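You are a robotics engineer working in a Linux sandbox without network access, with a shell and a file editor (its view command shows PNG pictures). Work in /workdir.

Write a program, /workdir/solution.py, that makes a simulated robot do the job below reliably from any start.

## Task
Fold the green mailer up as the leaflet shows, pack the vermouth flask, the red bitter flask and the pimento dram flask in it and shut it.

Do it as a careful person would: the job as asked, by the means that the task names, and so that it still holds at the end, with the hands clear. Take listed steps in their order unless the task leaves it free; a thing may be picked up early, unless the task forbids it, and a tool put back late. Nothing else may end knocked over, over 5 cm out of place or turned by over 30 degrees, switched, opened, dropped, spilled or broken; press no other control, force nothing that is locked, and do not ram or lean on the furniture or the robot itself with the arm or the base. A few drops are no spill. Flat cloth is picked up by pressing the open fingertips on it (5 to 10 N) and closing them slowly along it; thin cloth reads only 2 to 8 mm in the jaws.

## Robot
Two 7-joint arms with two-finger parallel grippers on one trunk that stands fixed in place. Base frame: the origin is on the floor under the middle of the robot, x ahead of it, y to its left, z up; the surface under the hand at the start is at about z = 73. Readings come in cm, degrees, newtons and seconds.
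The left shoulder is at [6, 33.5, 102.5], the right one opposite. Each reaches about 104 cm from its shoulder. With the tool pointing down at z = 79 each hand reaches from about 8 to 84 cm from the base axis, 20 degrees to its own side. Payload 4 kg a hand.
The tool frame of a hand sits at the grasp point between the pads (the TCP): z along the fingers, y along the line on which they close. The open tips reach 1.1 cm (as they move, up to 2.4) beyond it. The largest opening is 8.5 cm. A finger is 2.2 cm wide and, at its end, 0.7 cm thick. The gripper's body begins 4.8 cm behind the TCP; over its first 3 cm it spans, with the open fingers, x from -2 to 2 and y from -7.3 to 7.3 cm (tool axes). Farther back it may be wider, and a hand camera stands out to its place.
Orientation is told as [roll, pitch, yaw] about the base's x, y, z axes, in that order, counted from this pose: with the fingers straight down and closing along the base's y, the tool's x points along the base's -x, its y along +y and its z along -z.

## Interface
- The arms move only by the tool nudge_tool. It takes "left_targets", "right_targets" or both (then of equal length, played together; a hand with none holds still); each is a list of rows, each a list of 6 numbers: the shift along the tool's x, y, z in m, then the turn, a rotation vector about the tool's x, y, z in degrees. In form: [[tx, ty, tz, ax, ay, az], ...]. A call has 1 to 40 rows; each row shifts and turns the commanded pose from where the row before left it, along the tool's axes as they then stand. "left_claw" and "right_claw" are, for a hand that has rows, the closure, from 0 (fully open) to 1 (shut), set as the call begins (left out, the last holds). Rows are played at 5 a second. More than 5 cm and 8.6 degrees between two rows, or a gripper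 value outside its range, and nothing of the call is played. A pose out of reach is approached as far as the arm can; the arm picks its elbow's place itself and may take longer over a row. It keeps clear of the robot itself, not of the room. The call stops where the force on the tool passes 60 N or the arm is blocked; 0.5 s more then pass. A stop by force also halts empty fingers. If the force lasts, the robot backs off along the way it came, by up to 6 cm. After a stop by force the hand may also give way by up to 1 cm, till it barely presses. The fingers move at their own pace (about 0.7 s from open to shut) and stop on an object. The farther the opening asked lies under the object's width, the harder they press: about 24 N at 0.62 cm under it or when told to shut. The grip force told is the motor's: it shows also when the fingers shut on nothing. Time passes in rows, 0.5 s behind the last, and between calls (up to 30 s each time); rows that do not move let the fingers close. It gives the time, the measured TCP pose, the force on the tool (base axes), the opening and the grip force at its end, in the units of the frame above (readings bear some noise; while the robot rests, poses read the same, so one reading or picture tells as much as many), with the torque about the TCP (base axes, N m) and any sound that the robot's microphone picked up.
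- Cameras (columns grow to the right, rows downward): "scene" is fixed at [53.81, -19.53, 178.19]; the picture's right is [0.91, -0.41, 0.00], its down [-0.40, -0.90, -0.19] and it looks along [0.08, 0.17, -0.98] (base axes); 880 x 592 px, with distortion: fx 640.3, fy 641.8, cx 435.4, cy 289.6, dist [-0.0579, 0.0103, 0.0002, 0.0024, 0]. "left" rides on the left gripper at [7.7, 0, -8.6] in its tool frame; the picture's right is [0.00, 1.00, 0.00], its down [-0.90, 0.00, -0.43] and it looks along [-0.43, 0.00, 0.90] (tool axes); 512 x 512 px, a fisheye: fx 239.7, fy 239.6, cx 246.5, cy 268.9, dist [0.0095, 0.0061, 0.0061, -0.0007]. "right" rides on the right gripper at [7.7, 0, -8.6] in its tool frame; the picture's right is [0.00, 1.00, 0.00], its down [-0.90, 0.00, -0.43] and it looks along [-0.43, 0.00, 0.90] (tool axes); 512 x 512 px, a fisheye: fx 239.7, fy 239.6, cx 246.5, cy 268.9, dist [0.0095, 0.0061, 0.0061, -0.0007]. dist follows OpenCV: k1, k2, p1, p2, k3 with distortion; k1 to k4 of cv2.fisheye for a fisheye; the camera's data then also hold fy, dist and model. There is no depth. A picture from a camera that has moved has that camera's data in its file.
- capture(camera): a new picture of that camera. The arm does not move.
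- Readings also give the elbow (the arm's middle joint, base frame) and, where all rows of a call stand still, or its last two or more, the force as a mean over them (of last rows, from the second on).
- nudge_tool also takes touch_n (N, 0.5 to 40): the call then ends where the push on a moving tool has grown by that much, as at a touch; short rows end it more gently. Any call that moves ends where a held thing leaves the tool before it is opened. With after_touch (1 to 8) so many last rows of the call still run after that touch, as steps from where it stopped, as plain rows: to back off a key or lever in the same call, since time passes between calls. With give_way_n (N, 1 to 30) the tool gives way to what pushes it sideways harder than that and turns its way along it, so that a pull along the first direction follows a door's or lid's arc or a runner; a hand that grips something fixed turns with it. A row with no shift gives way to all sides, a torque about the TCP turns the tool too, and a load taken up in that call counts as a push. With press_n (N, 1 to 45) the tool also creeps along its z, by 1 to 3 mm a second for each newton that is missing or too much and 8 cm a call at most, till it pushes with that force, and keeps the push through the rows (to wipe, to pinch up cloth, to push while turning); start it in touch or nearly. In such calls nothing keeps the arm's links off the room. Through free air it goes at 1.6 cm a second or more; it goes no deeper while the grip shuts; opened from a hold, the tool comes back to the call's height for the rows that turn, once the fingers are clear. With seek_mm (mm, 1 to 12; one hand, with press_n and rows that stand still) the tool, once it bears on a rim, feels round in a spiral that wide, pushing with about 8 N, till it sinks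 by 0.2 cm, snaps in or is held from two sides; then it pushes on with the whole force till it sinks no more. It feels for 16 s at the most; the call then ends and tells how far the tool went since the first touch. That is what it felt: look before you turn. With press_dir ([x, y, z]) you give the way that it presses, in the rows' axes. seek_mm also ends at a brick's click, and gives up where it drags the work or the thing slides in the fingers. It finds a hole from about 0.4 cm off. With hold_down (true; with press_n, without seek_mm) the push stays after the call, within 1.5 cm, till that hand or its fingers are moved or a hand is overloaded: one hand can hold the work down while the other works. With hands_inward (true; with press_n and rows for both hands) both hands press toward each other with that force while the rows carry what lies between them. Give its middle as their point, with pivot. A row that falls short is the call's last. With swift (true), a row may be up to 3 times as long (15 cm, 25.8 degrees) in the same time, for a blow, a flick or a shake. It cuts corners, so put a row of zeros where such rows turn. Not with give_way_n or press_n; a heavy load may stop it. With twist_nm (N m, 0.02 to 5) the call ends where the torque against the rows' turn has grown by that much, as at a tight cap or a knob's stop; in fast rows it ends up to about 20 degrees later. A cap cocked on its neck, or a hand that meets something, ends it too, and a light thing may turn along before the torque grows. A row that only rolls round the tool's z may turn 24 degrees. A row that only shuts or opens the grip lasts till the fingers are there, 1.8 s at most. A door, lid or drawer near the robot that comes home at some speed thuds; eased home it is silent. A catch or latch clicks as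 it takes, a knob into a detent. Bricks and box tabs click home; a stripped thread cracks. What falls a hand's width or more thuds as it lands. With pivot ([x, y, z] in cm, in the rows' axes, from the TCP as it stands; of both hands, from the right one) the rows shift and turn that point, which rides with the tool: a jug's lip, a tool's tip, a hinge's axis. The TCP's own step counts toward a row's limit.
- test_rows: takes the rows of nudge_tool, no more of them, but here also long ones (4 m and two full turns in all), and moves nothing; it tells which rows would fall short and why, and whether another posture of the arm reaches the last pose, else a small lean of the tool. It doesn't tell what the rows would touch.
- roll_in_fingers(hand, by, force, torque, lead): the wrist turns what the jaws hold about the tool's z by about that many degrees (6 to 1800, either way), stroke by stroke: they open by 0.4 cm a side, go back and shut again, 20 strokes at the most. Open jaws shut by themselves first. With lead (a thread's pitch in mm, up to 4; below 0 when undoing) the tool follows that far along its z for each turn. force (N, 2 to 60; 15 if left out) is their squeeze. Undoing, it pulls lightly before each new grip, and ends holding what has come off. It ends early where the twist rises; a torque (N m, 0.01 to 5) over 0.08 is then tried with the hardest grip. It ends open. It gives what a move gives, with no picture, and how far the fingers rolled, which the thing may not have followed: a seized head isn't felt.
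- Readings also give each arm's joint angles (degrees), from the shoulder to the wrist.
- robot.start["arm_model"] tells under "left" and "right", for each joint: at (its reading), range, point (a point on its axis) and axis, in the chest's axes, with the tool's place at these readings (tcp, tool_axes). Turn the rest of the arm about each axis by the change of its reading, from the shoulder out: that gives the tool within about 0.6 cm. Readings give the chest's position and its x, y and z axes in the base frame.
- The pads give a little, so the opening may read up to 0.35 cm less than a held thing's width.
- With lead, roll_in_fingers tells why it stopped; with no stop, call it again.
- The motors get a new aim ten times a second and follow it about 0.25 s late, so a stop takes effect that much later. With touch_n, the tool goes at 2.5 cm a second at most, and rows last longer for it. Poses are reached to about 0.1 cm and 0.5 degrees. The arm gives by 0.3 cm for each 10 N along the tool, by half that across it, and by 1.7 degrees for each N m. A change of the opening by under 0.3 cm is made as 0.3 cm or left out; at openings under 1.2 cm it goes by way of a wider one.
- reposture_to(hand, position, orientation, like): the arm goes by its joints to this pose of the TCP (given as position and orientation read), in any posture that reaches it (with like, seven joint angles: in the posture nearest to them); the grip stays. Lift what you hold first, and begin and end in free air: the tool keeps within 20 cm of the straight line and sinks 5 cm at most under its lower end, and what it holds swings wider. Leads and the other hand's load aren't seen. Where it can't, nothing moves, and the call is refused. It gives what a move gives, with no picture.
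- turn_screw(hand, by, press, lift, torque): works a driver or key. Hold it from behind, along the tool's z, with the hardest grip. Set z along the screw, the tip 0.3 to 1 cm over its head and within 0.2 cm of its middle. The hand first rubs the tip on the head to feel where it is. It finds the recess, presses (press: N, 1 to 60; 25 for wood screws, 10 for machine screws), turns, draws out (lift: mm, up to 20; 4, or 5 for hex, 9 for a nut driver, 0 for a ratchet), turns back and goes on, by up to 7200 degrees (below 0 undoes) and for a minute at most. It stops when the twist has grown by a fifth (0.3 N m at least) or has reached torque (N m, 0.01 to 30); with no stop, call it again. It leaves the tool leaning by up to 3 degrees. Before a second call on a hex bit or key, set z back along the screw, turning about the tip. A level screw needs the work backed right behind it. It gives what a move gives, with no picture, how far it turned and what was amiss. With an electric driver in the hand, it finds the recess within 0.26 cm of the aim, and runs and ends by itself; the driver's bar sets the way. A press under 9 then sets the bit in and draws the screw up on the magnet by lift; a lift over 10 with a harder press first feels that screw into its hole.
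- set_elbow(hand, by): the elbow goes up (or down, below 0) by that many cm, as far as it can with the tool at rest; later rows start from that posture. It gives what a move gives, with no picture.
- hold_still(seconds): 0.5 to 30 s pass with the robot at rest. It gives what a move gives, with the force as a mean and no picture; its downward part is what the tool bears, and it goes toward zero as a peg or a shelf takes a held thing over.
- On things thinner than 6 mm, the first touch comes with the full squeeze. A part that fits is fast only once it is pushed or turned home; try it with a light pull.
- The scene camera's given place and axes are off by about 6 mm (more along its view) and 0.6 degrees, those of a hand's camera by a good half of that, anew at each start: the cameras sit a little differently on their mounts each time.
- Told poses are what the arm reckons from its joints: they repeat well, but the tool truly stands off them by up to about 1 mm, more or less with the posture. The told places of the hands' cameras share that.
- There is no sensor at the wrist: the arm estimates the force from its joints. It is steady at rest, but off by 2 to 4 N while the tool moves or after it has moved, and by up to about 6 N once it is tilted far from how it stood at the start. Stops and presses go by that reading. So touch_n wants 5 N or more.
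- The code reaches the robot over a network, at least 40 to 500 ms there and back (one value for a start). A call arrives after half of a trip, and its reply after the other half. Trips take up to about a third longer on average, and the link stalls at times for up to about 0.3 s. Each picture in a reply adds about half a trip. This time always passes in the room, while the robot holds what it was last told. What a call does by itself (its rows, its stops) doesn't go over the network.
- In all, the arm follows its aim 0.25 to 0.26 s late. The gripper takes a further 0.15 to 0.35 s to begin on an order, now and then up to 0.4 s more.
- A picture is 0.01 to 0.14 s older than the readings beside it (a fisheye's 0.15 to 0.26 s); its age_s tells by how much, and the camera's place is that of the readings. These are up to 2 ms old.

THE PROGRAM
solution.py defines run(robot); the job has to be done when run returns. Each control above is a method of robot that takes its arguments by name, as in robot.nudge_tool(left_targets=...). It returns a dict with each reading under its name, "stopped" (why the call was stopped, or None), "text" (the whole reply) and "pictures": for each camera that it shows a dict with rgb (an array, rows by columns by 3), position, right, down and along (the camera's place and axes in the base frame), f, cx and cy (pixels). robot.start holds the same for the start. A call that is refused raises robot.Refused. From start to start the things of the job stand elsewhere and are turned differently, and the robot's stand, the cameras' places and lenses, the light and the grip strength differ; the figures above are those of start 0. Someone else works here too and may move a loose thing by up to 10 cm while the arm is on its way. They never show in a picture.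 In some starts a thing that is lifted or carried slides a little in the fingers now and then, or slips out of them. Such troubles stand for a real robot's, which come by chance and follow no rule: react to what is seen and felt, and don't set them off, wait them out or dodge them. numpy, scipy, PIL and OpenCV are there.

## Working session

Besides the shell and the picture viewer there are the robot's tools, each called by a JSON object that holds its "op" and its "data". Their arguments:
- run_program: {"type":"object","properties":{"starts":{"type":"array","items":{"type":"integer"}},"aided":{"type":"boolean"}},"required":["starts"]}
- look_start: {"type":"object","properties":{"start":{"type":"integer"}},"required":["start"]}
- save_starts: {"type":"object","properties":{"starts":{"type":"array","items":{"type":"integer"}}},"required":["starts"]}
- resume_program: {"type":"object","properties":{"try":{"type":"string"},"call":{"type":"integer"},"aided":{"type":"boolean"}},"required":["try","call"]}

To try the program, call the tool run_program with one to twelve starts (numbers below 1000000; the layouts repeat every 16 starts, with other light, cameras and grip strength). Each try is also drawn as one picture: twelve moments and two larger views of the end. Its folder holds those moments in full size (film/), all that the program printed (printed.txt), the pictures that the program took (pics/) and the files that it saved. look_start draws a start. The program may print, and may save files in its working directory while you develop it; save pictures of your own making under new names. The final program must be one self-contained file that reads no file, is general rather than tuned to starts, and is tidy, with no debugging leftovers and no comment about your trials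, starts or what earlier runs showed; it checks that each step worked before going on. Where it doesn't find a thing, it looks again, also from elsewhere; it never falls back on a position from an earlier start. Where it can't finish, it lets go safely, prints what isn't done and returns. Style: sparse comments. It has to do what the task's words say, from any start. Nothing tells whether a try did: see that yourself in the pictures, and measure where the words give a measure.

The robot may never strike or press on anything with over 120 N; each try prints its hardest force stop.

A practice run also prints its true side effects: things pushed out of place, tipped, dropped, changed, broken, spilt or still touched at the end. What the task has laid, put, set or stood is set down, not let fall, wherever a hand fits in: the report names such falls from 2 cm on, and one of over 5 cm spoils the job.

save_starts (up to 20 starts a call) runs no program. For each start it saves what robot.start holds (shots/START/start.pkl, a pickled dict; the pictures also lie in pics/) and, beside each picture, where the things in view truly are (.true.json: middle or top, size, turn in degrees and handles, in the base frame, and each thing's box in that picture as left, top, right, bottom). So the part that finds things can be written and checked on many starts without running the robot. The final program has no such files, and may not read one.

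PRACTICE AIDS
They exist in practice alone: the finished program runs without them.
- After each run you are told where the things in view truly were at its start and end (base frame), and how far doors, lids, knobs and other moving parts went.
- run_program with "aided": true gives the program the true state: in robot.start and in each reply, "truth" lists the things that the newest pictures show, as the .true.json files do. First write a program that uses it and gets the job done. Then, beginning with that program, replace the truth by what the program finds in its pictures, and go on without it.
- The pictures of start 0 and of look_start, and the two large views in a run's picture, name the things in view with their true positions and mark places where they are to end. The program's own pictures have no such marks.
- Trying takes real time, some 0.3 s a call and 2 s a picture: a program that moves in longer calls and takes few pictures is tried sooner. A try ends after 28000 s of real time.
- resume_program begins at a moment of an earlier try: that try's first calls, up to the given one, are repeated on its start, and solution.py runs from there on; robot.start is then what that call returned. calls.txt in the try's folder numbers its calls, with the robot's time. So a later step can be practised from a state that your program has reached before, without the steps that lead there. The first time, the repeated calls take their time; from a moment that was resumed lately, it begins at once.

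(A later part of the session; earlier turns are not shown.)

View /workdir/pics/a.jpg

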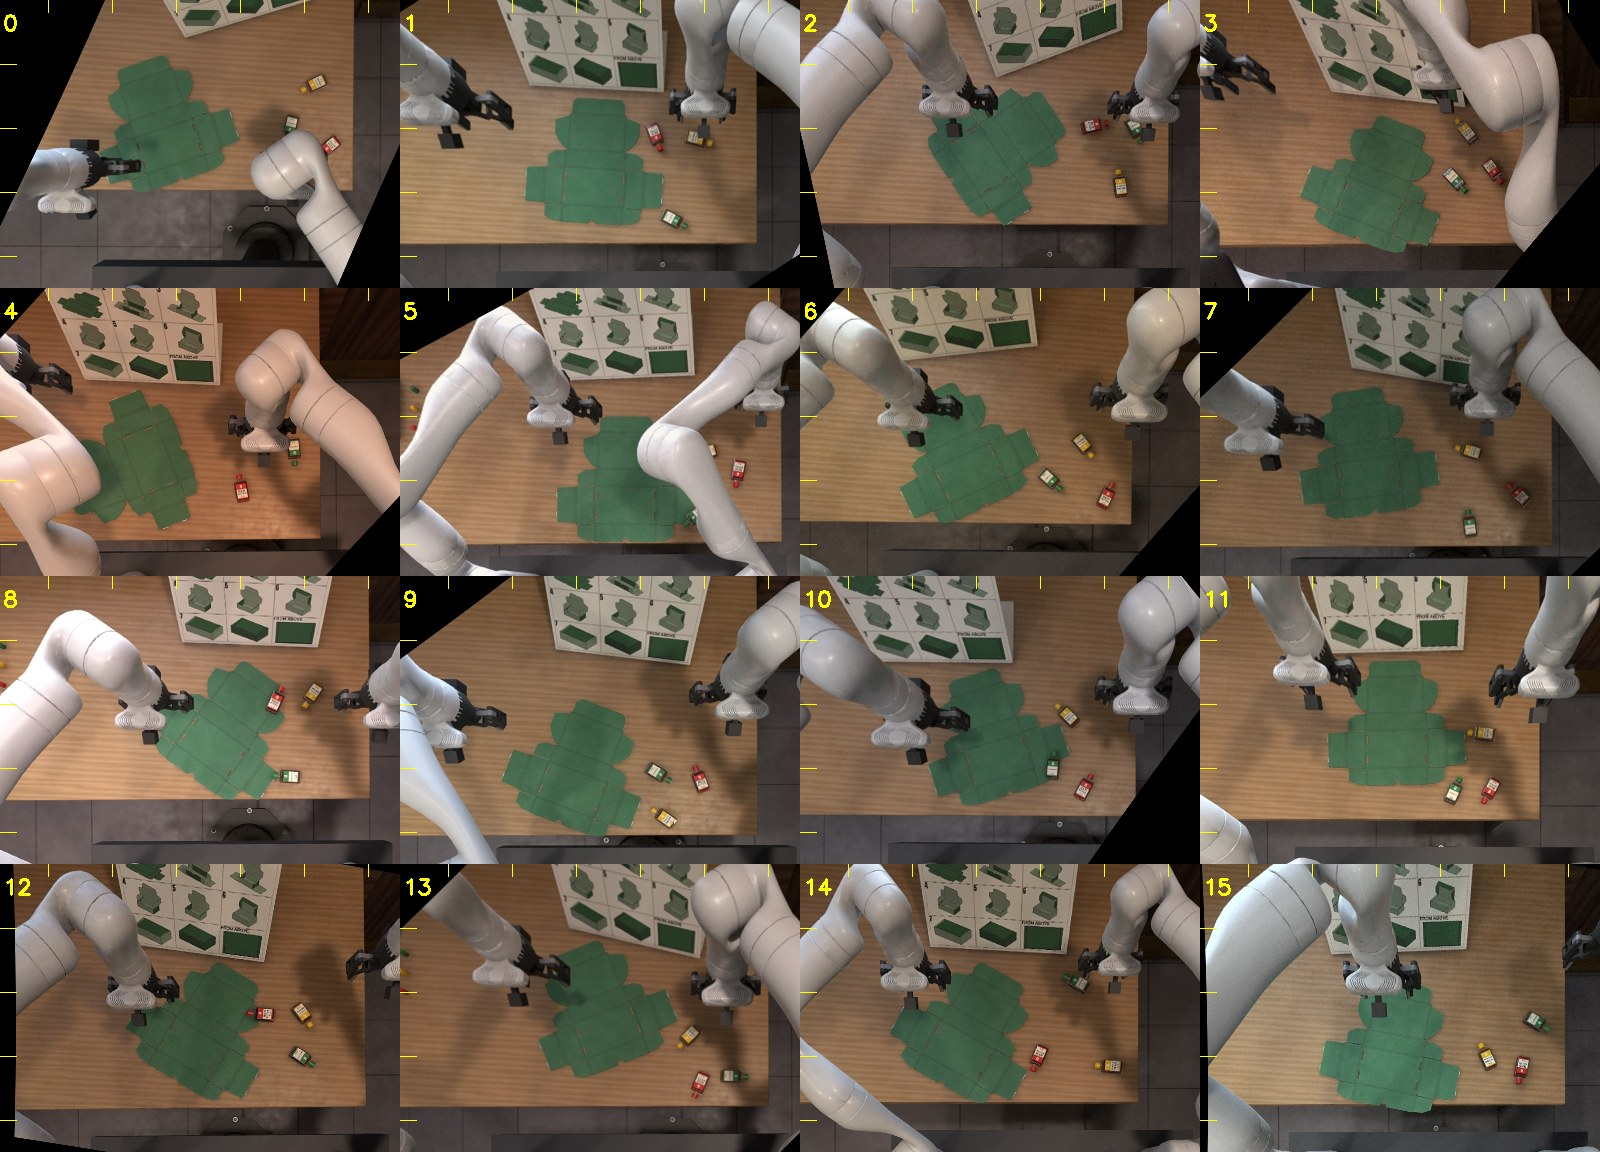

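```bash
cd /workdir && ls -la . dev && cat dev/lib0.py
```

```text
.:
total 56
drwxr-xr-x  7 agent agent  4096 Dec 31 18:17 .
drwxr-xr-x 22 root  root   4096 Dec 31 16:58 ..
drwxr-xr-x  2 agent agent  4096 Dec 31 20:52 dev
drwxr-xr-x  2 agent agent  4096 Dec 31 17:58 pics
drwxr-xr-x 33 agent agent  4096 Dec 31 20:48 runs
drwxr-xr-x 18 agent agent  4096 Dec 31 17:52 shots
-rw-r--r--  1 agent agent 18541 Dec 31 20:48 solution.py
drwxr-xr-x  3 agent agent  4096 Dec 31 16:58 start0

dev:
total 116
drwxr-xr-x 2 agent agent  4096 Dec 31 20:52 .
drwxr-xr-x 7 agent agent  4096 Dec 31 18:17 ..
-rw-r--r-- 1 agent agent   399 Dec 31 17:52 base.py
-rw-r--r-- 1 agent agent   698 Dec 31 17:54 cam.py
-rw-r--r-- 1 agent agent   940 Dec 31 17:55 e1.py
-rw-r--r-- 1 agent agent  1463 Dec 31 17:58 e2.py
-rw-r--r-- 1 agent agent  1549 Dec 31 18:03 e3.py
-rw-r--r-- 1 agent agent  1959 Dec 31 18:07 e4.py
-rw-r--r-- 1 agent agent  2181 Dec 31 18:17 e5.py
-rw-r--r-- 1 agent agent  1531 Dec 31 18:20 e6.py
-rw-r--r-- 1 agent agent  2856 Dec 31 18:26 f1.py
-rw-r--r-- 1 agent agent  4056 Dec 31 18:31 f2.py
-rw-r--r-- 1 agent agent  1459 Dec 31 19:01 g1.py
-rw-r--r-- 1 agent agent  3897 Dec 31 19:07 g2.py
-rw-r--r-- 1 agent agent   124 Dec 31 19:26 h1.py
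-rw-r--r-- 1 agent agent  6560 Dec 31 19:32 h_lib.py
-rw-r--r-- 1 agent agent  1515 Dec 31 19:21 i1.py
-rw-r--r-- 1 agent agent   904 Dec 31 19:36 j1.py
-rw-r--r-- 1 agent agent   652 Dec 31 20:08 k1.py
-rw-r--r-- 1 agent agent   371 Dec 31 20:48 k2.py
-rw-r--r-- 1 agent agent 11323 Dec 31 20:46 k_lib.py
-rw-r--r-- 1 agent agent  6847 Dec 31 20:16 lib0.py
-rw-r--r-- 1 agent agent  1061 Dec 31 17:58 mont.py
-rw-r--r-- 1 agent agent  1209 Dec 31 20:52 ortho16.py
-rwxr-xr-x 1 agent agent   287 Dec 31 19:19 show.sh
import json, math, pickle
import numpy as np, cv2
from scipy.spatial.transform import Rotation as Rot
np.set_printoptions(precision=2, suppress=True, linewidth=200)
DOWN = np.diag([-1.0, 1.0, -1.0])
def unit(v):
    v=np.asarray(v,float); return v/np.linalg.norm(v)
def rot(axis,deg): return Rot.from_rotvec(unit(axis)*np.radians(deg)).as_matrix()
def axes(z,x):
    z=unit(z);x=np.asarray(x,float);x=unit(x-z*(x@z));return np.column_stack([x,np.cross(z,x),z])
def read_pose(reply, hand):
    r = Rot.from_euler("xyz", reply[hand + "_orientation"], degrees=True).as_matrix()
    return np.array(reply[hand + "_position"], float), r @ DOWN
SH={'front wall':'F','back wall':'B','lid':'L','tuck flap':'T','left front ear':'lfe','right front ear':'rfe','left back ear':'lbe','right back ear':'rbe','left outer wall':'lo','right outer wall':'ro','left wall top':'lt','right wall top':'rt','left inner wall':'li','right inner wall':'ri','left lid wing':'lw','right lid wing':'rw'}
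class Rig:
    def __init__(s,robot):
        s.r=robot; s.last=robot.start; s.cur={h:read_pose(s.last,h) for h in ('left','right')}
        s.log=open('log.txt','w'); s.pk=open('replies.pkl','wb'); s.T={}; s.n=0; s.upd(robot.start)
        s.c=np.zeros(3); s.B=np.eye(3)
    def upd(s,r):
        s.seen={t['name']:t for t in r.get('truth',[])}; s.T.update(s.seen)
    def frame(s):
        m=s.T['green mailer']; a=m['yaw']
        for n,sg in (('front wall',1),('back wall',1)):
            t=s.seen.get('green mailer '+n)
        ps=[(np.array(s.seen['green mailer '+n]['pivot'])-m['centre'],o) for n,o in (('left outer wall',180),('right outer wall',0),('front wall',-90),('back wall',90)) if 'green mailer '+n in s.seen]
        s.B=rot([0,0,1],a); s.c=np.array([*m['centre'][:2],73.0])
    def P(s,*a): print(*a,file=s.log,flush=True)
    def state(s):
        m=s.seen.get('green mailer')
        o='' if m is None else 'box %.1f,%.1f,%.1f %.0f t%s '%(*(s.B.T@(m['centre']-s.c)),m['yaw'],m['tilt'])
        if o==getattr(s,'lo',0): o=''
        else: s.lo=o
        return o+' '.join('%s=%.0f'%(v,s.seen['green mailer '+k]['now']) for k,v in SH.items() if 'green mailer '+k in s.seen and abs(s.seen['green mailer '+k]['now'])>0.5)
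    def rep(s,r,hands,tag=''):
        s.last=r; s.upd(r); s.n+=1
        pickle.dump({k:v for k,v in r.items() if k!='pictures'},s.pk); s.pk.flush()
        o='%d %s t=%.0f'%(s.n,tag,r['time'])
        for h in hands:
            p,R=read_pose(r,h); o+=' %s %.2f,%.2f,%.2f f%.0f,%.0f,%.0f w%.1f'%(h[0],*(s.B.T@(p-s.c)),*(s.B.T@r[h+'_ft_force']),r[h+'_gripper_width'])
        ex=[l for l in r['text'].split('\n') if not l.startswith(('left_','right_','time','chest','left joints','right joints'))]
        st=r['stopped'] or ''
        if 'as much as was asked' in st: st='TOUCH'
        if 'held thing left' in st: st='LEFT'
        s.P(o,'|',s.state(),st,*[e for e in ex if not e.startswith('stopped')])
    def sync(s,h): s.cur[h]=read_pose(s.last,h)
    def local(s,h):
        p,R=s.cur[h]; return s.B.T@(p-s.c), s.B.T@R
    def move(s,left=None,right=None,v=4.0,w=8.0,tag='',**k):
        """each: list of (p,R) in box frame"""
        paths={h:[(s.c+s.B@np.asarray(p,float),s.B@R) for p,R in x] for h,x in (('left',left),('right',right)) if x is not None}
        rows={h:[] for h in paths}
        for i in range(len(next(iter(paths.values())))):
            n=1
            for h in paths:
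                p0,R0=s.cur[h];p1,R1=paths[h][i]
                n=max(n,math.ceil(np.linalg.norm(p1-p0)/v-1e-6),math.ceil(np.degrees(Rot.from_matrix(R0.T@R1).magnitude())/w-1e-6))
            for h in paths:
                p0,R=s.cur[h];p1,R1=paths[h][i];rv=Rot.from_matrix(R.T@R1).as_rotvec()
                for j in range(n):
                    rows[h].append([float(x) for x in [*(R.T@(p1-p0)/n/100),*np.degrees(rv/n)]]);R=R@Rot.from_rotvec(rv/n).as_matrix()
                s.cur[h]=(p1,R1)
        N=len(next(iter(rows.values())))
        for i in range(0,N,40):
            r=s.r.nudge_tool(**{h+'_targets':rows[h][i:i+40] for h in rows},**k)
            s.rep(r,rows,tag)
            if r['stopped'] or 'press_n' in k:
                for h in rows: s.sync(h)
            if r['stopped']: break
        if r['stopped'] and 'held thing left' in r['stopped'] and 'press_n' not in k and not tag.endswith('+++'):
            rest={}
            for h,x in (('left',left),('right',right)):
                if x is not None:
                    p=s.local(h)[0];j=int(np.argmin([np.linalg.norm(q[0]-p) for q in x]));rest[h]=x[j:]
            if len({len(x) for x in rest.values()})==1: return s.move(v=v,w=w,tag=tag+'+',**rest,**k)
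        return r
    def go(s,**k):
        r=s.move(**k)
        for h in ('left','right'):
            if k.get(h) is not None:
                p,R=read_pose(r,h);p0,R0=s.cur[h]
                if np.linalg.norm(p-p0)>0.13 or Rot.from_matrix(R0.T@R).magnitude()>0.012:
                    s.sync(h);s.P('  resync',h,s.B.T@(p-p0))
        return r
    def cap(s,cam,tag=''):
        r=s.r.capture(camera=cam); s.upd(r); s.n+=1; s.P(s.n,'cap',cam,tag,s.state()); return r['pictures'][cam]
    def wait(s,t):
        r=s.r.hold_still(seconds=t); s.rep(r,['left','right'],'wait')
def tipz(width):
    return math.sqrt(5.7**2-(width/2-0.6)**2)-3.28
def tip(p,R,width=0):
    return (np.asarray(p,float)-R[:,2]*tipz(width),R)
Z=np.array([0,0,1.]);X=np.array([1.,0,0]);Y=np.array([0,1.,0])
HAND={-1:'left',1:'right'}
UP=axes(-Z,-Y)
def hold(g,s,x,y,R,force=30,claw=0,z=0.3,up=8):
    h=HAND[s]
    tz=1.1 if claw==0 else 2.35
    low=max(abs(R[2,0])*1.1+abs(R[2,1])*(5 if claw==0 else 0.7),0)
    P=lambda dz:(np.array([x,y,z+dz+low])-R[:,2]*tz,R)
    g.move(**{h:[P(up),P(0.4)],h+'_claw':claw})
    g.move(**{h:[P(0.1)]*5},press_n=force,press_dir=list(R.T@-Z),hold_down=True,tag='hold')
def unhold(g,s,dz=8,d=None):
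    h=HAND[s];p,R=g.local(h);d=Z*dz if d is None else np.asarray(d,float)
    g.move(**{h:[(p+Z*1.0,R)]},tag='unhold');g.sync(h)
    g.move(**{h:[(p+d,R)]},tag='unhold');g.sync(h)
def ang(g,n): return g.T['green mailer '+n]['now']
def reframe(g):
    m=g.seen.get('green mailer') or g.T['green mailer']
    c=np.array(m['centre']);num=0;den=0
    B=rot(Z,m['yaw'])
    for n,q in (('front wall',(0,-5.9)),('back wall',(0,5.9)),('left outer wall',(-9.8,0)),('right outer wall',(9.8,0))):
        t=g.seen.get('green mailer '+n)
        if t:
            d=B.T@(t['pivot']-c);num+=q[0]*d[1]-q[1]*d[0];den+=q[0]**2+q[1]**2
    g.B=B@rot(Z,np.clip(np.degrees(num/max(den,1)),-.5,.5));g.c=np.array([c[0],c[1],73.0])
def drag(g,s,c,yaw,R=None,at=(0,0)):
    h=HAND[s];R=UP if R is None else R
    hold(g,s,at[0],at[1],R,force=20)
    p,_=g.local(h);B1=rot(Z,yaw);c1=np.array([c[0],c[1],73.0])
    g.move(**{h:[(g.B.T@(c1+B1@p-g.c),g.B.T@B1@R)]},v=2,w=5,press_n=20,tag='drag')
    reframe(g)
```

```bash
cd /workdir && cat dev/k_lib.py && cat dev/k1.py && cat dev/k2.py && cat dev/show.sh dev/cam.py dev/mont.py
```

```text
CAMIN={1:axes(-Z,-X),-1:axes(-Z,X)}
def lean(s,a,R): return rot(Y,s*a)@R
AWAY=axes(-Z,Y)
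def ratchet(g,h,R0,hinge,out,L,first,top,pen,w=5.0,N=None):
    al=np.cross(Z,out);sp=w+0.7;hinge=np.asarray(hinge,float)
    def P(ze,za,pa,zb,pb,t=0):
        e=math.sqrt(L*L-max(ze,0)**2);tt=np.tan(np.radians(t))
        a=hinge+out*(e-pa-(ze-za)*tt)+Z*za-al*sp/2;b=hinge+out*(e-pb-(ze-zb)*tt)+Z*zb+al*sp/2
        y=unit(b-a);z=rot(al,t)@-Z;z=unit(z-y*(z@y));R=np.column_stack([np.cross(y,z),y,z])
        if R[:,0]@R0[:,0]<0: R=R@np.diag([-1,-1,1.])
        return ((a+b)/2-z*tipz(w)+R[:,0]*1.1*np.sign(R[:,0]@out),R)
    d=-0.05
    g.go(**{h:[P(0,6,-.5,6,-.9),P(0,2,-.5,2,-.9)],h+'_claw':1-w/8.5})
    g.move(**{h:[P(0,.4,-.5,.4,-.9),P(0,d,-.3,d,-.7),P(0,d,0,d,-.4)],h+'_claw':1-w/8.5},tag='at')
    rows=[P(0,d,pen,d,-.4)]*(3 if N else 2)+[P(z,z,pen,d,-.4) for z in (first/2,first,first)]+[P(first,first,pen,d,0),P(first,first,pen,d,pen),P(first,first,-.3,d,pen)]
    a0=np.degrees(np.arcsin(first/L))
    for a in np.linspace(a0,top,11)[1:]:
        ze=L*np.sin(np.radians(a));lap=np.interp(a,[25,45],[first,max(first,1.3)]);zb=ze-lap
        t=np.interp(zb,[0.1,1.2],[0,15]);p=pen*np.interp(a,[15,35],[1,0.2])
        rows.append(P(ze,zb,np.interp(a,[15,30],[-.3,p]),zb,p,t))
    k=dict(press_n=N,press_dir=list(R0.T@-out)) if N else {}
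    g.move(**{h:rows},tag='ratchet',**k)
    def back(a1):
        rows=[P(z,z-1.3,0,z-1.3,0,15) for z in L*np.sin(np.radians(np.linspace(top,a1,4)[1:]))]
        p,R=rows[-1];g.move(**{h:rows+[(p+out*2,R)]},tag='rel')
    return back
def set_back(g):
    g.move(right=[tip([22,-6,20],CAMIN[1]),tip([12,-14,12],AWAY)])
    hold(g,-1,4,8.6,lean(-1,35,CAMIN[-1]),claw=1,force=35);reframe(g)
    ratchet(g,'right',AWAY,[5.0,5.9,0],-Y,17.3,1.6,52,0.5)(16)
    p,R=g.local('right');g.move(right=[(p+Z*12+X*12,R)])
    unhold(g,-1,16);g.cap('scene');reframe(g)
    if ang(g,'back wall')<10: raise Exception('back')
def back_over(g):
    hold(g,-1,-8.3,-4.3,lean(-1,58,CAMIN[-1]),claw=1,up=14,force=35);reframe(g)
    R=lean(1,55,CAMIN[1])
    def T(r,a,x=6,d=None):
        if d is None: d=np.interp(a,[0,60,90,180],[2.7,2,1.25,1.2])
        a=np.radians(a)
        return (np.array([x,5.9+r*np.cos(a)+d*np.sin(a),0.15+r*np.sin(a)-d*np.cos(a)])-R[:,2]*2.35,R)
    p,_=T(19.5,13,x=11)
    g.move(right=[(p+Z*14+X*8,R),(p+X*2+Z*1,R),(p,R),T(19.5,13,x=7)],right_claw=1,tag='under')
    g.move(right=[T(np.interp(a,[13,40],[19.5,18]),a,x=np.interp(a,[13,40],[7,6])) for a in np.linspace(13,110,12)],tag='over')
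    g.move(right=[T(18,a) for a in np.linspace(110,143,5)],tag='over')
    g.cap('scene');g.wait(8)
    g.move(right=[T(18,a) for a in np.linspace(140,55,12)],tag='rel')
    p,_=g.local('right');g.move(right=[(p+X*14+Y*2+Z*3,R)],tag='out')
    unhold(g,-1,d=[-8,0,4])
    g.cap('scene');reframe(g)
def front_over(g):
    g.move(right=[tip([22,-6,14],lean(1,30,rot(Z,-45)@CAMIN[1])),tip([10,-14,12],AWAY)])
    R=lean(-1,55,UP);g.move(left=[tip([-20,0,12],R),tip([-13,2.5,7],R)])
    hold(g,-1,-8,2.5,R,claw=1,up=3,force=35);reframe(g)
    ratchet(g,'right',AWAY,[-4.7,-5.9,0],-Y,5.5,0.55,50,0,N=12)
    if g.T['green mailer front wall']['now']<25: raise Exception('front')
    p,R=g.local('right');g.go(right=[(p-Y*3,R)],tag='off');reframe(g)
    def T(a,r=3.8,x=-3,tilt=-10,d=0.15):
        R=rot(X,8)@rot(Y,-tilt)@AWAY;a=np.radians(a)
        q=np.array([x,-5.9-r*np.cos(a)-d*np.sin(a),0.15+r*np.sin(a)-d*np.cos(a)])
        return (q-R@np.array([1.1,0,2.38]),R)
    def push(a):
        if a<=90:
            p,R=T(a,r=5.4);return p-Z*np.interp(a,[15,56,90],[1.0,1.2,1.6]),R
        p,R=T(a,r=3.8);return p+Z*np.interp(a,[90,130],[0,0.15]),R
    p,R=push(15)
    g.move(right=[(p-Y*1.5,R)],right_claw=1)
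    g.move(right=[push(a) for a in np.linspace(15,90,8)],tag='to90')
    g.move(right=[push(a) for a in np.linspace(100,135,4)],tag='to135')
    g.move(right=[push(138)],tag='to138');g.wait(8)
    g.move(right=[push(a) for a in np.linspace(135,60,7)],tag='rel')
    p,R=g.local('right');g.move(right=[(p+Z*12-Y*1,R)],tag='up')
    unhold(g,-1,d=[-12,-2,8])
    g.go(right=[tip([14,-10,16],CAMIN[1]),tip([22,-8,12],UP)])
    g.cap('scene');reframe(g)
def ears(g,s):
    h=HAND[s];R=lean(s,55,UP)
    for f in (-1,1):
        def T(a,r=4.0,z=2.2):
            a=np.radians(a);e=np.array([s*np.cos(a),-f*np.sin(a),0]);n=np.array([s*np.sin(a),f*np.cos(a),0])
            q=np.array([s*9.5,f*(5.9+0.25*z),z])+r*e+n*0.15+np.array([s*0.4,1.1*np.clip(n[1]*4,-1,1),0])
            return tip(q,R)
        p,_=T(-25)
        g.go(**{h:[(p+X*s*4+Z*1,R),(p,R)],h+'_claw':1})
        g.move(**{h:[T(a) for a in np.linspace(-15,80,8)]+[T(a,r=3.6) for a in np.linspace(95,160,6)]},tag='ear')
        g.wait(6)
        g.move(**{h:[T(a,r=3.6) for a in np.linspace(150,70,5)]+[tip([s*17.5,0,3],R)]},tag='rel')
def side_lift(g,s):
    ratchet(g,HAND[s],CAMIN[s],[s*9.8,0,0],X*s,11.9,1.2,65,0.5,w=5.6)(18)
def G(s,lam,w,zo,xo=9.95):
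    R=lean(s,lam,UP);l=np.radians(lam)
    return tip([s*(xo-np.cos(l)*w/2),0,zo+np.sin(l)*w/2],R,w)
def I(s,f,lam,r,w=5.2):
    f,l=np.radians([f,lam]);back=0.7*max(np.cos(f+l),0)
    x=9.55-r*np.sin(f)+(0.3+back)*np.cos(f);z=5.8+r*np.cos(f)+(0.3+back)*np.sin(f)
    return G(s,lam,w,z-w*np.sin(l),max(x+w*np.cos(l),9.95))
def raise_side(g,s):
    h=HAND[s];R=lean(s,55,UP)
    def T(r,a):
        a=np.radians(a)
        return tip([s*(9.8+r*np.cos(a)+0.55),0,0.15+r*np.sin(a)-0.55],R)
    g.go(**{h:[tip([s*24,0,6],R),tip([s*23,0,1.8],R)],h+'_claw':1})
    g.move(**{h:[tip([s*20,0,1.8],R)]+[T(10.3,a) for a in np.linspace(18,80,8)]},tag='up')
def engage(g,s,far=2.2):
    h=HAND[s];p,R=I(s,0,55,4.6)
    g.move(**{h:[(p+X*s*far,R)]*3+[(p,R)],h+'_claw':1-5.2/8.5},tag='open')
    g.move(**{h:[I(s,*q) for q in ((15,48,4.8),(30,41,4.8),(45,35,4.8),(70,33,4.2),(90,27,4.2))]},tag='roll90')
def prefold(g,s):
    h=HAND[s];engage(g,s);g.wait(4)
    p,R=I(s,0,55,4.6)
    g.move(**{h:[I(s,*q) for q in ((70,33,4.2),(45,35,4.8),(15,48,4.8))]+[(p+X*s*6,R)]},tag='rel')
def finish(g,s,ease=0):
    h=HAND[s]
    for w in (3.8,2.5):
        g.move(**{h:[I(s,92,27,w-0.8,w)],h+'_claw':1-w/8.5},tag='narrow')
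    if ease:
        o=HAND[-s];p,R=g.local(o)
        g.move(**{o:[(p+Z*0.6,R)]},tag='ease');g.sync(o);g.move(**{o:[(p+Z*1.1,R)]},tag='ease')
    for q in ((115,22,1.7),(135,15,2.1)): g.move(**{h:[I(s,*q,w)]},tag='top')
    g.wait(5)
    for z in (3.4,2.4,1.4): g.move(**{h:[G(s,0,w,z)]},tag='down')
    w,z=1.6,1.0
    g.move(**{h:[G(s,0,w,z)]},tag='down')
    g.move(**{h:[G(s,0,w,z)],h+'_claw':1-w/8.5},tag='close')
    g.move(**{h:[G(s,0,0.95,1.0)]*3,h+'_claw':1},tag='pinch')
    g.move(**{h:[G(s,0,0.95,0.2)]*3},tag='pinch')
    g.cap(h)
    g.move(**{h:[G(s,0,0.95,1.0)]*3,h+'_claw':0.7},tag='open')
    g.cap(h)
    p,R=g.local(h);g.go(**{h:[(p+Z*10,R)]},tag='up')
def hold_base(g,s):
    R=lean(s,35,CAMIN[s]);h=HAND[s]
    g.go(**{h:[tip([s*14,-4,15],R),tip([s*3,-2,13],R)],h+'_claw':1})
    hold(g,s,s*2,-1,R,claw=1,up=6,force=35);reframe(g)
def leave_base(g,s):
    unhold(g,s,d=[s*6,-2,12])
def hold_ears(g,s):
    h=HAND[s];R=CAMIN[s]
    g.go(**{h:[tip([s*13,-2,13],R,8.5),tip([s*9.6,0,8],R,8.5)],h+'_claw':0})
    g.move(**{h:[tip([s*9.6,0,5.7],R,8.5)]},tag='ears')
    for w,z,x in ((7,5.5,9.4),(5.5,5.2,9.1),(4,4.7,8.8)):
        g.move(**{h:[tip([s*x,0,z],R,w)]*2,h+'_claw':1-w/8.5},tag='ears')
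    p,R=g.local(h)
    g.move(**{h:[(p,R)]*4},press_n=25,hold_down=True,tag='hold')
def press_home(g,s):
    h=HAND[s];R=UP
    for y in (0,):
        g.go(**{h:[tip([s*9.4,y,9],R),tip([s*9.4,y,6.4],R)],h+'_claw':1})
        p,_=g.local(h);g.move(**{h:[(p-Z*0.4,R)]*6},press_n=35,tag='home')
        g.wait(6)
        g.go(**{h:[tip([s*9.4,y,10],R)]},tag='up')
def finish2(g,s):
    h=HAND[s];w=3.1
    g.move(**{h:[I(s,92,27,w-0.8,w)],h+'_claw':1-w/8.5},tag='narrow')
    g.move(**{h:[I(s,115,18,2.5,w),G(s,5,w,4.0)]},tag='top')
    for z in (2.6,0.9): g.move(**{h:[G(s,0,w,z)]},tag='down')
    g.move(**{h:[G(s,0,2.0,1.1)]},tag='shift')
    g.move(**{h:[G(s,0,1.6,1.3),G(s,0,1.2,1.5),G(s,0,0.95,1.8),G(s,0,0.95,1.8)],h+'_claw':1},tag='pinch')
    p,R=g.local(h);g.move(**{h:[(p,R)]*2},tag='pinch')
    for z in (1.0,0.3,-0.4): g.move(**{h:[G(s,0,0.95,z)]*2},tag='slide')
    g.move(**{h:[G(s,0,0.95,1.2)]*3,h+'_claw':0.7},tag='open')
    p,R=g.local(h);g.go(**{h:[(p+Z*10,R)]},tag='up')
def hold_wall(g,s,force=22):
    h=HAND[s];R=lean(s,42,UP)
    P=lambda z:tip([s*(9.5-0.52),-2.5,z+0.47],R)
    g.go(**{h:[tip([s*16,-5,13],R),P(8),P(6.3)],h+'_claw':1})
    g.move(**{h:[P(5.9)]*5},press_n=force,press_dir=list(R.T@-Z),hold_down=True,tag='hold');reframe(g)
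def wing(g,s,top=165):
    h=HAND[s];R=lean(s,70,UP)
    def T(a,r=3.6,z=10.3):
        a=np.radians(a);e=np.array([s*np.cos(a),-np.sin(a),0]);n=np.array([s*np.sin(a),np.cos(a),0])
        q=np.array([s*8.7,6.1-0.5*np.cos(a),z])+r*e+n*0.15+np.array([s*0.25,1.1*np.clip(n[1]*4,-1,1),0])
        return tip(q,R)
    p,_=T(-30)
    g.go(**{h:[tip([s*19,0,12],R),(p+X*s*5+Z*1,R),(p,R)],h+'_claw':1})
    g.move(**{h:[T(a) for a in np.linspace(-15,80,8)]},tag='wing')
    g.move(**{h:[T(a,r=3.3) for a in np.linspace(95,top,6)]},tag='wing')
    g.wait(6)
    g.move(**{h:[T(a,r=3.3) for a in np.linspace(150,70,5)]+[tip([s*17.5,0,11],R)]},tag='rel')
def tuck(g,top=122):
    H=np.array([0,6.1,17.1]);R0=lean(1,72,CAMIN[1])
    def T(a,w=0.3,x=5.4):
        Q=rot(X,a);p,R=tip([x,0,2.9],R0,w);return H+Q@p,Q@R
    g.go(right=[tip([20,0,19],lean(1,65,rot(Z,-45)@UP)),T(0,x=16),T(0)],right_claw=0.4)
    g.move(right=[T(0)]*4,right_claw=1,tag='pinch')
    for a0,a1 in ((0,45),(45,90),(90,top)): g.move(right=[T(a) for a in np.linspace(a0,a1,7)[1:]],tag='tuck')
    g.wait(6)
    g.move(right=[T(a) for a in np.linspace(top,75,7)[1:]],tag='rel')
    g.move(right=[T(75)]*3,right_claw=0.75,tag='open')
    g.go(right=[T(75,x=18)],tag='out')
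def ridge(g):
    R=CAMIN[1]
    P=lambda w,z:tip([2,6.25-w/2,z],R,w)
    g.go(right=[tip([18,0,24],lean(1,30,rot(Z,-45)@UP)),P(3.8,24),P(3.8,20)],right_claw=1-3.8/8.5)
    g.move(right=[P(3.8,16.5),P(3.8,14)],tag='ridge')
    for w,z in ((2.6,13.2),(1.4,13.0)):
        g.move(right=[P(w,z)],tag='ridge');g.move(right=[P(w,z)],right_claw=1-w/8.5,tag='close')
    g.move(right=[P(0.7,13)]*3,right_claw=1,tag='pinch');g.wait(6)
    g.move(right=[P(0.7,13.5),P(4,14.5),P(8.5,14.6),P(8.5,14.6)],right_claw=0,tag='open')
def shut(g):
    H=np.array([2.0,6.05,5.65])
    def S(L,tilt,w,r=9,up=0):
        R=rot(X,tilt)@CAMIN[1];q=H+rot(X,L)@np.array([0,0.15,r])+Z*up
        return tip(q-rot(X,tilt)@Y*w/2,R,w)
    g.move(right=[S(a,np.interp(a,[30,60],[0,22]),8.5) for a in np.linspace(0,50,8)],tag='lid')
    unhold(g,-1,d=[-10,-2,6])
    g.move(right=[S(a,np.interp(a,[30,60],[0,22]),8.5) for a in np.linspace(55,60,2)],tag='lid')
    g.cap('scene')
    for w in (4.5,3.2):
        g.move(right=[S(60,22,w)]*2,right_claw=1-w/8.5,tag='close')
    g.cap('right')
    g.move(right=[S(a,a-38,w) for a in (64,68,73)],tag='in')
    g.move(right=[S(73,35,5)]*2,right_claw=1-5/8.5,tag='open')
    g.move(right=[S(74,10,5),S(76,-5,5),S(82,-8,5)],tag='down')
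    g.move(right=[S(90,-10,5)],tag='down')
    g.move(right=[S(94,-10,5)],tag='down')
    g.cap('right');g.wait(6)
    g.move(right=[S(90,-10,5,up=1)],tag='up')
    g.move(right=[S(90,-10,5,up=6)],tag='up')
def run(robot):
    g=Rig(robot);g.cap('scene');reframe(g)
    set_back(g)
    back_over(g)
    front_over(g)
    hold_base(g,1)
    g.go(left=[tip([-22,-6,10],lean(-1,55,UP))])
    ears(g,-1)
    g.go(left=[tip([-20,-4,14],lean(-1,35,UP))])
    leave_base(g,1);g.go(right=[tip([20,-6,14],lean(1,45,UP))]);g.cap('scene');reframe(g)
    hold_base(g,-1)
    ears(g,1)
    g.cap('scene');reframe(g)
    side_lift(g,1);raise_side(g,1);prefold(g,1)
    leave_base(g,-1);g.cap('scene');reframe(g)
    hold_ears(g,-1);g.cap('scene');reframe(g)
    engage(g,1,far=6);finish(g,1)
    g.go(right=[tip([20,-6,16],UP)])
    unhold(g,-1,d=[-8,-3,8]);g.cap('scene')
def run(robot):
    g=Rig(robot);g.cap('scene');reframe(g)
    p,R=g.local('right')
    g.move(right=[(p-Z*0.3,R)]*8,press_n=25,tag='press');g.cap('scene')
    p,R=g.local('right')
    g.move(right=[(p-Z*0.3,R)]*8,press_n=42,tag='press');g.cap('right');g.cap('scene')
    g.wait(30)
    p,R=g.local('right')
    for k in (1.5,2.5,4,8): g.move(right=[(p+Z*k,R)],tag='up')
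#!/bin/bash
# usage: show.sh [n last runs] [from line]
cd /workdir; date
for d in $(ls -d runs/* | tail -${1:-1}); do echo $d; tail -n +${2:-1} $d/log.txt | sed -E 's/ [a-zA-Z]+=-?[12]\b//g; s/ t=[0-9]+//; s/ t0 / /; s/ +/ /g' | grep -Ev "^[0-9]+ (cap|unhold|[lr] )" | cut -c1-150; done
import json, cv2, numpy as np
def load(path):
    c=json.load(open(path.replace('.png','.json')))
    c['rgb']=cv2.imread(path)[:,:,::-1].copy()
    return c
def project(c,P):
    P=np.asarray(P,float)
    d=P-np.array(c['position'])
    x=d@np.array(c['right']);y=d@np.array(c['down']);z=d@np.array(c['along'])
    k=c['dist']
    if c['model']=='fisheye':
        r=np.hypot(x,y)+1e-9;t=np.arctan2(r,z)
        td=t*(1+k[0]*t**2+k[1]*t**4+k[2]*t**6+k[3]*t**8)
        u,v=x/r*td,y/r*td
    else:
        a,b=x/z,y/z;r2=a*a+b*b;s=1+k[0]*r2+k[1]*r2**2+k[4]*r2**3
        u=a*s+2*k[2]*a*b+k[3]*(r2+2*a*a);v=b*s+k[2]*(r2+2*b*b)+2*k[3]*a*b
    return np.stack([c['f']*u+c['cx'],c['fy']*v+c['cy']],-1)
import sys,glob,cv2,numpy as np,os
# usage: mont.py run(or -1) cols scale [crop x0,y0,x1,y1] names...
a=sys.argv[1:]
runs=sorted(glob.glob('/workdir/runs/*'))
d=runs[int(a[0])] if a[0].startswith('-') else glob.glob('/workdir/runs/'+a[0]+'*')[0]
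cols=int(a[1]);sc=float(a[2]);a=a[3:]
crop=None
if ',' in a[0]: crop=[int(x) for x in a[0].split(',')];a=a[1:]
fs=[]
for n in a: fs+=sorted(glob.glob(d+'/pics/'+n+'.png')) or sorted(glob.glob(d+'/'+n))
ims=[]
for f in fs:
    im=cv2.imread(f)
    if crop: im=im[crop[1]:crop[3],crop[0]:crop[2]]
    im=cv2.resize(im,None,fx=sc,fy=sc,interpolation=cv2.INTER_CUBIC if sc>1 else cv2.INTER_AREA)
    im=(255*(im/255.)**0.75).astype(np.uint8)
    cv2.putText(im,os.path.basename(f)[:-4],(3,14),0,0.5,(0,255,255),1);ims.append(im)
H=max(i.shape[0] for i in ims);W=max(i.shape[1] for i in ims)
rows=-(-len(ims)//cols);out=np.zeros((rows*H,cols*W,3),np.uint8)
for k,im in enumerate(ims): out[k//cols*H:k//cols*H+im.shape[0],k%cols*W:k%cols*W+im.shape[1]]=im
cv2.imwrite('/workdir/pics/a.jpg',out,[1,90]);print(d,out.shape)
```

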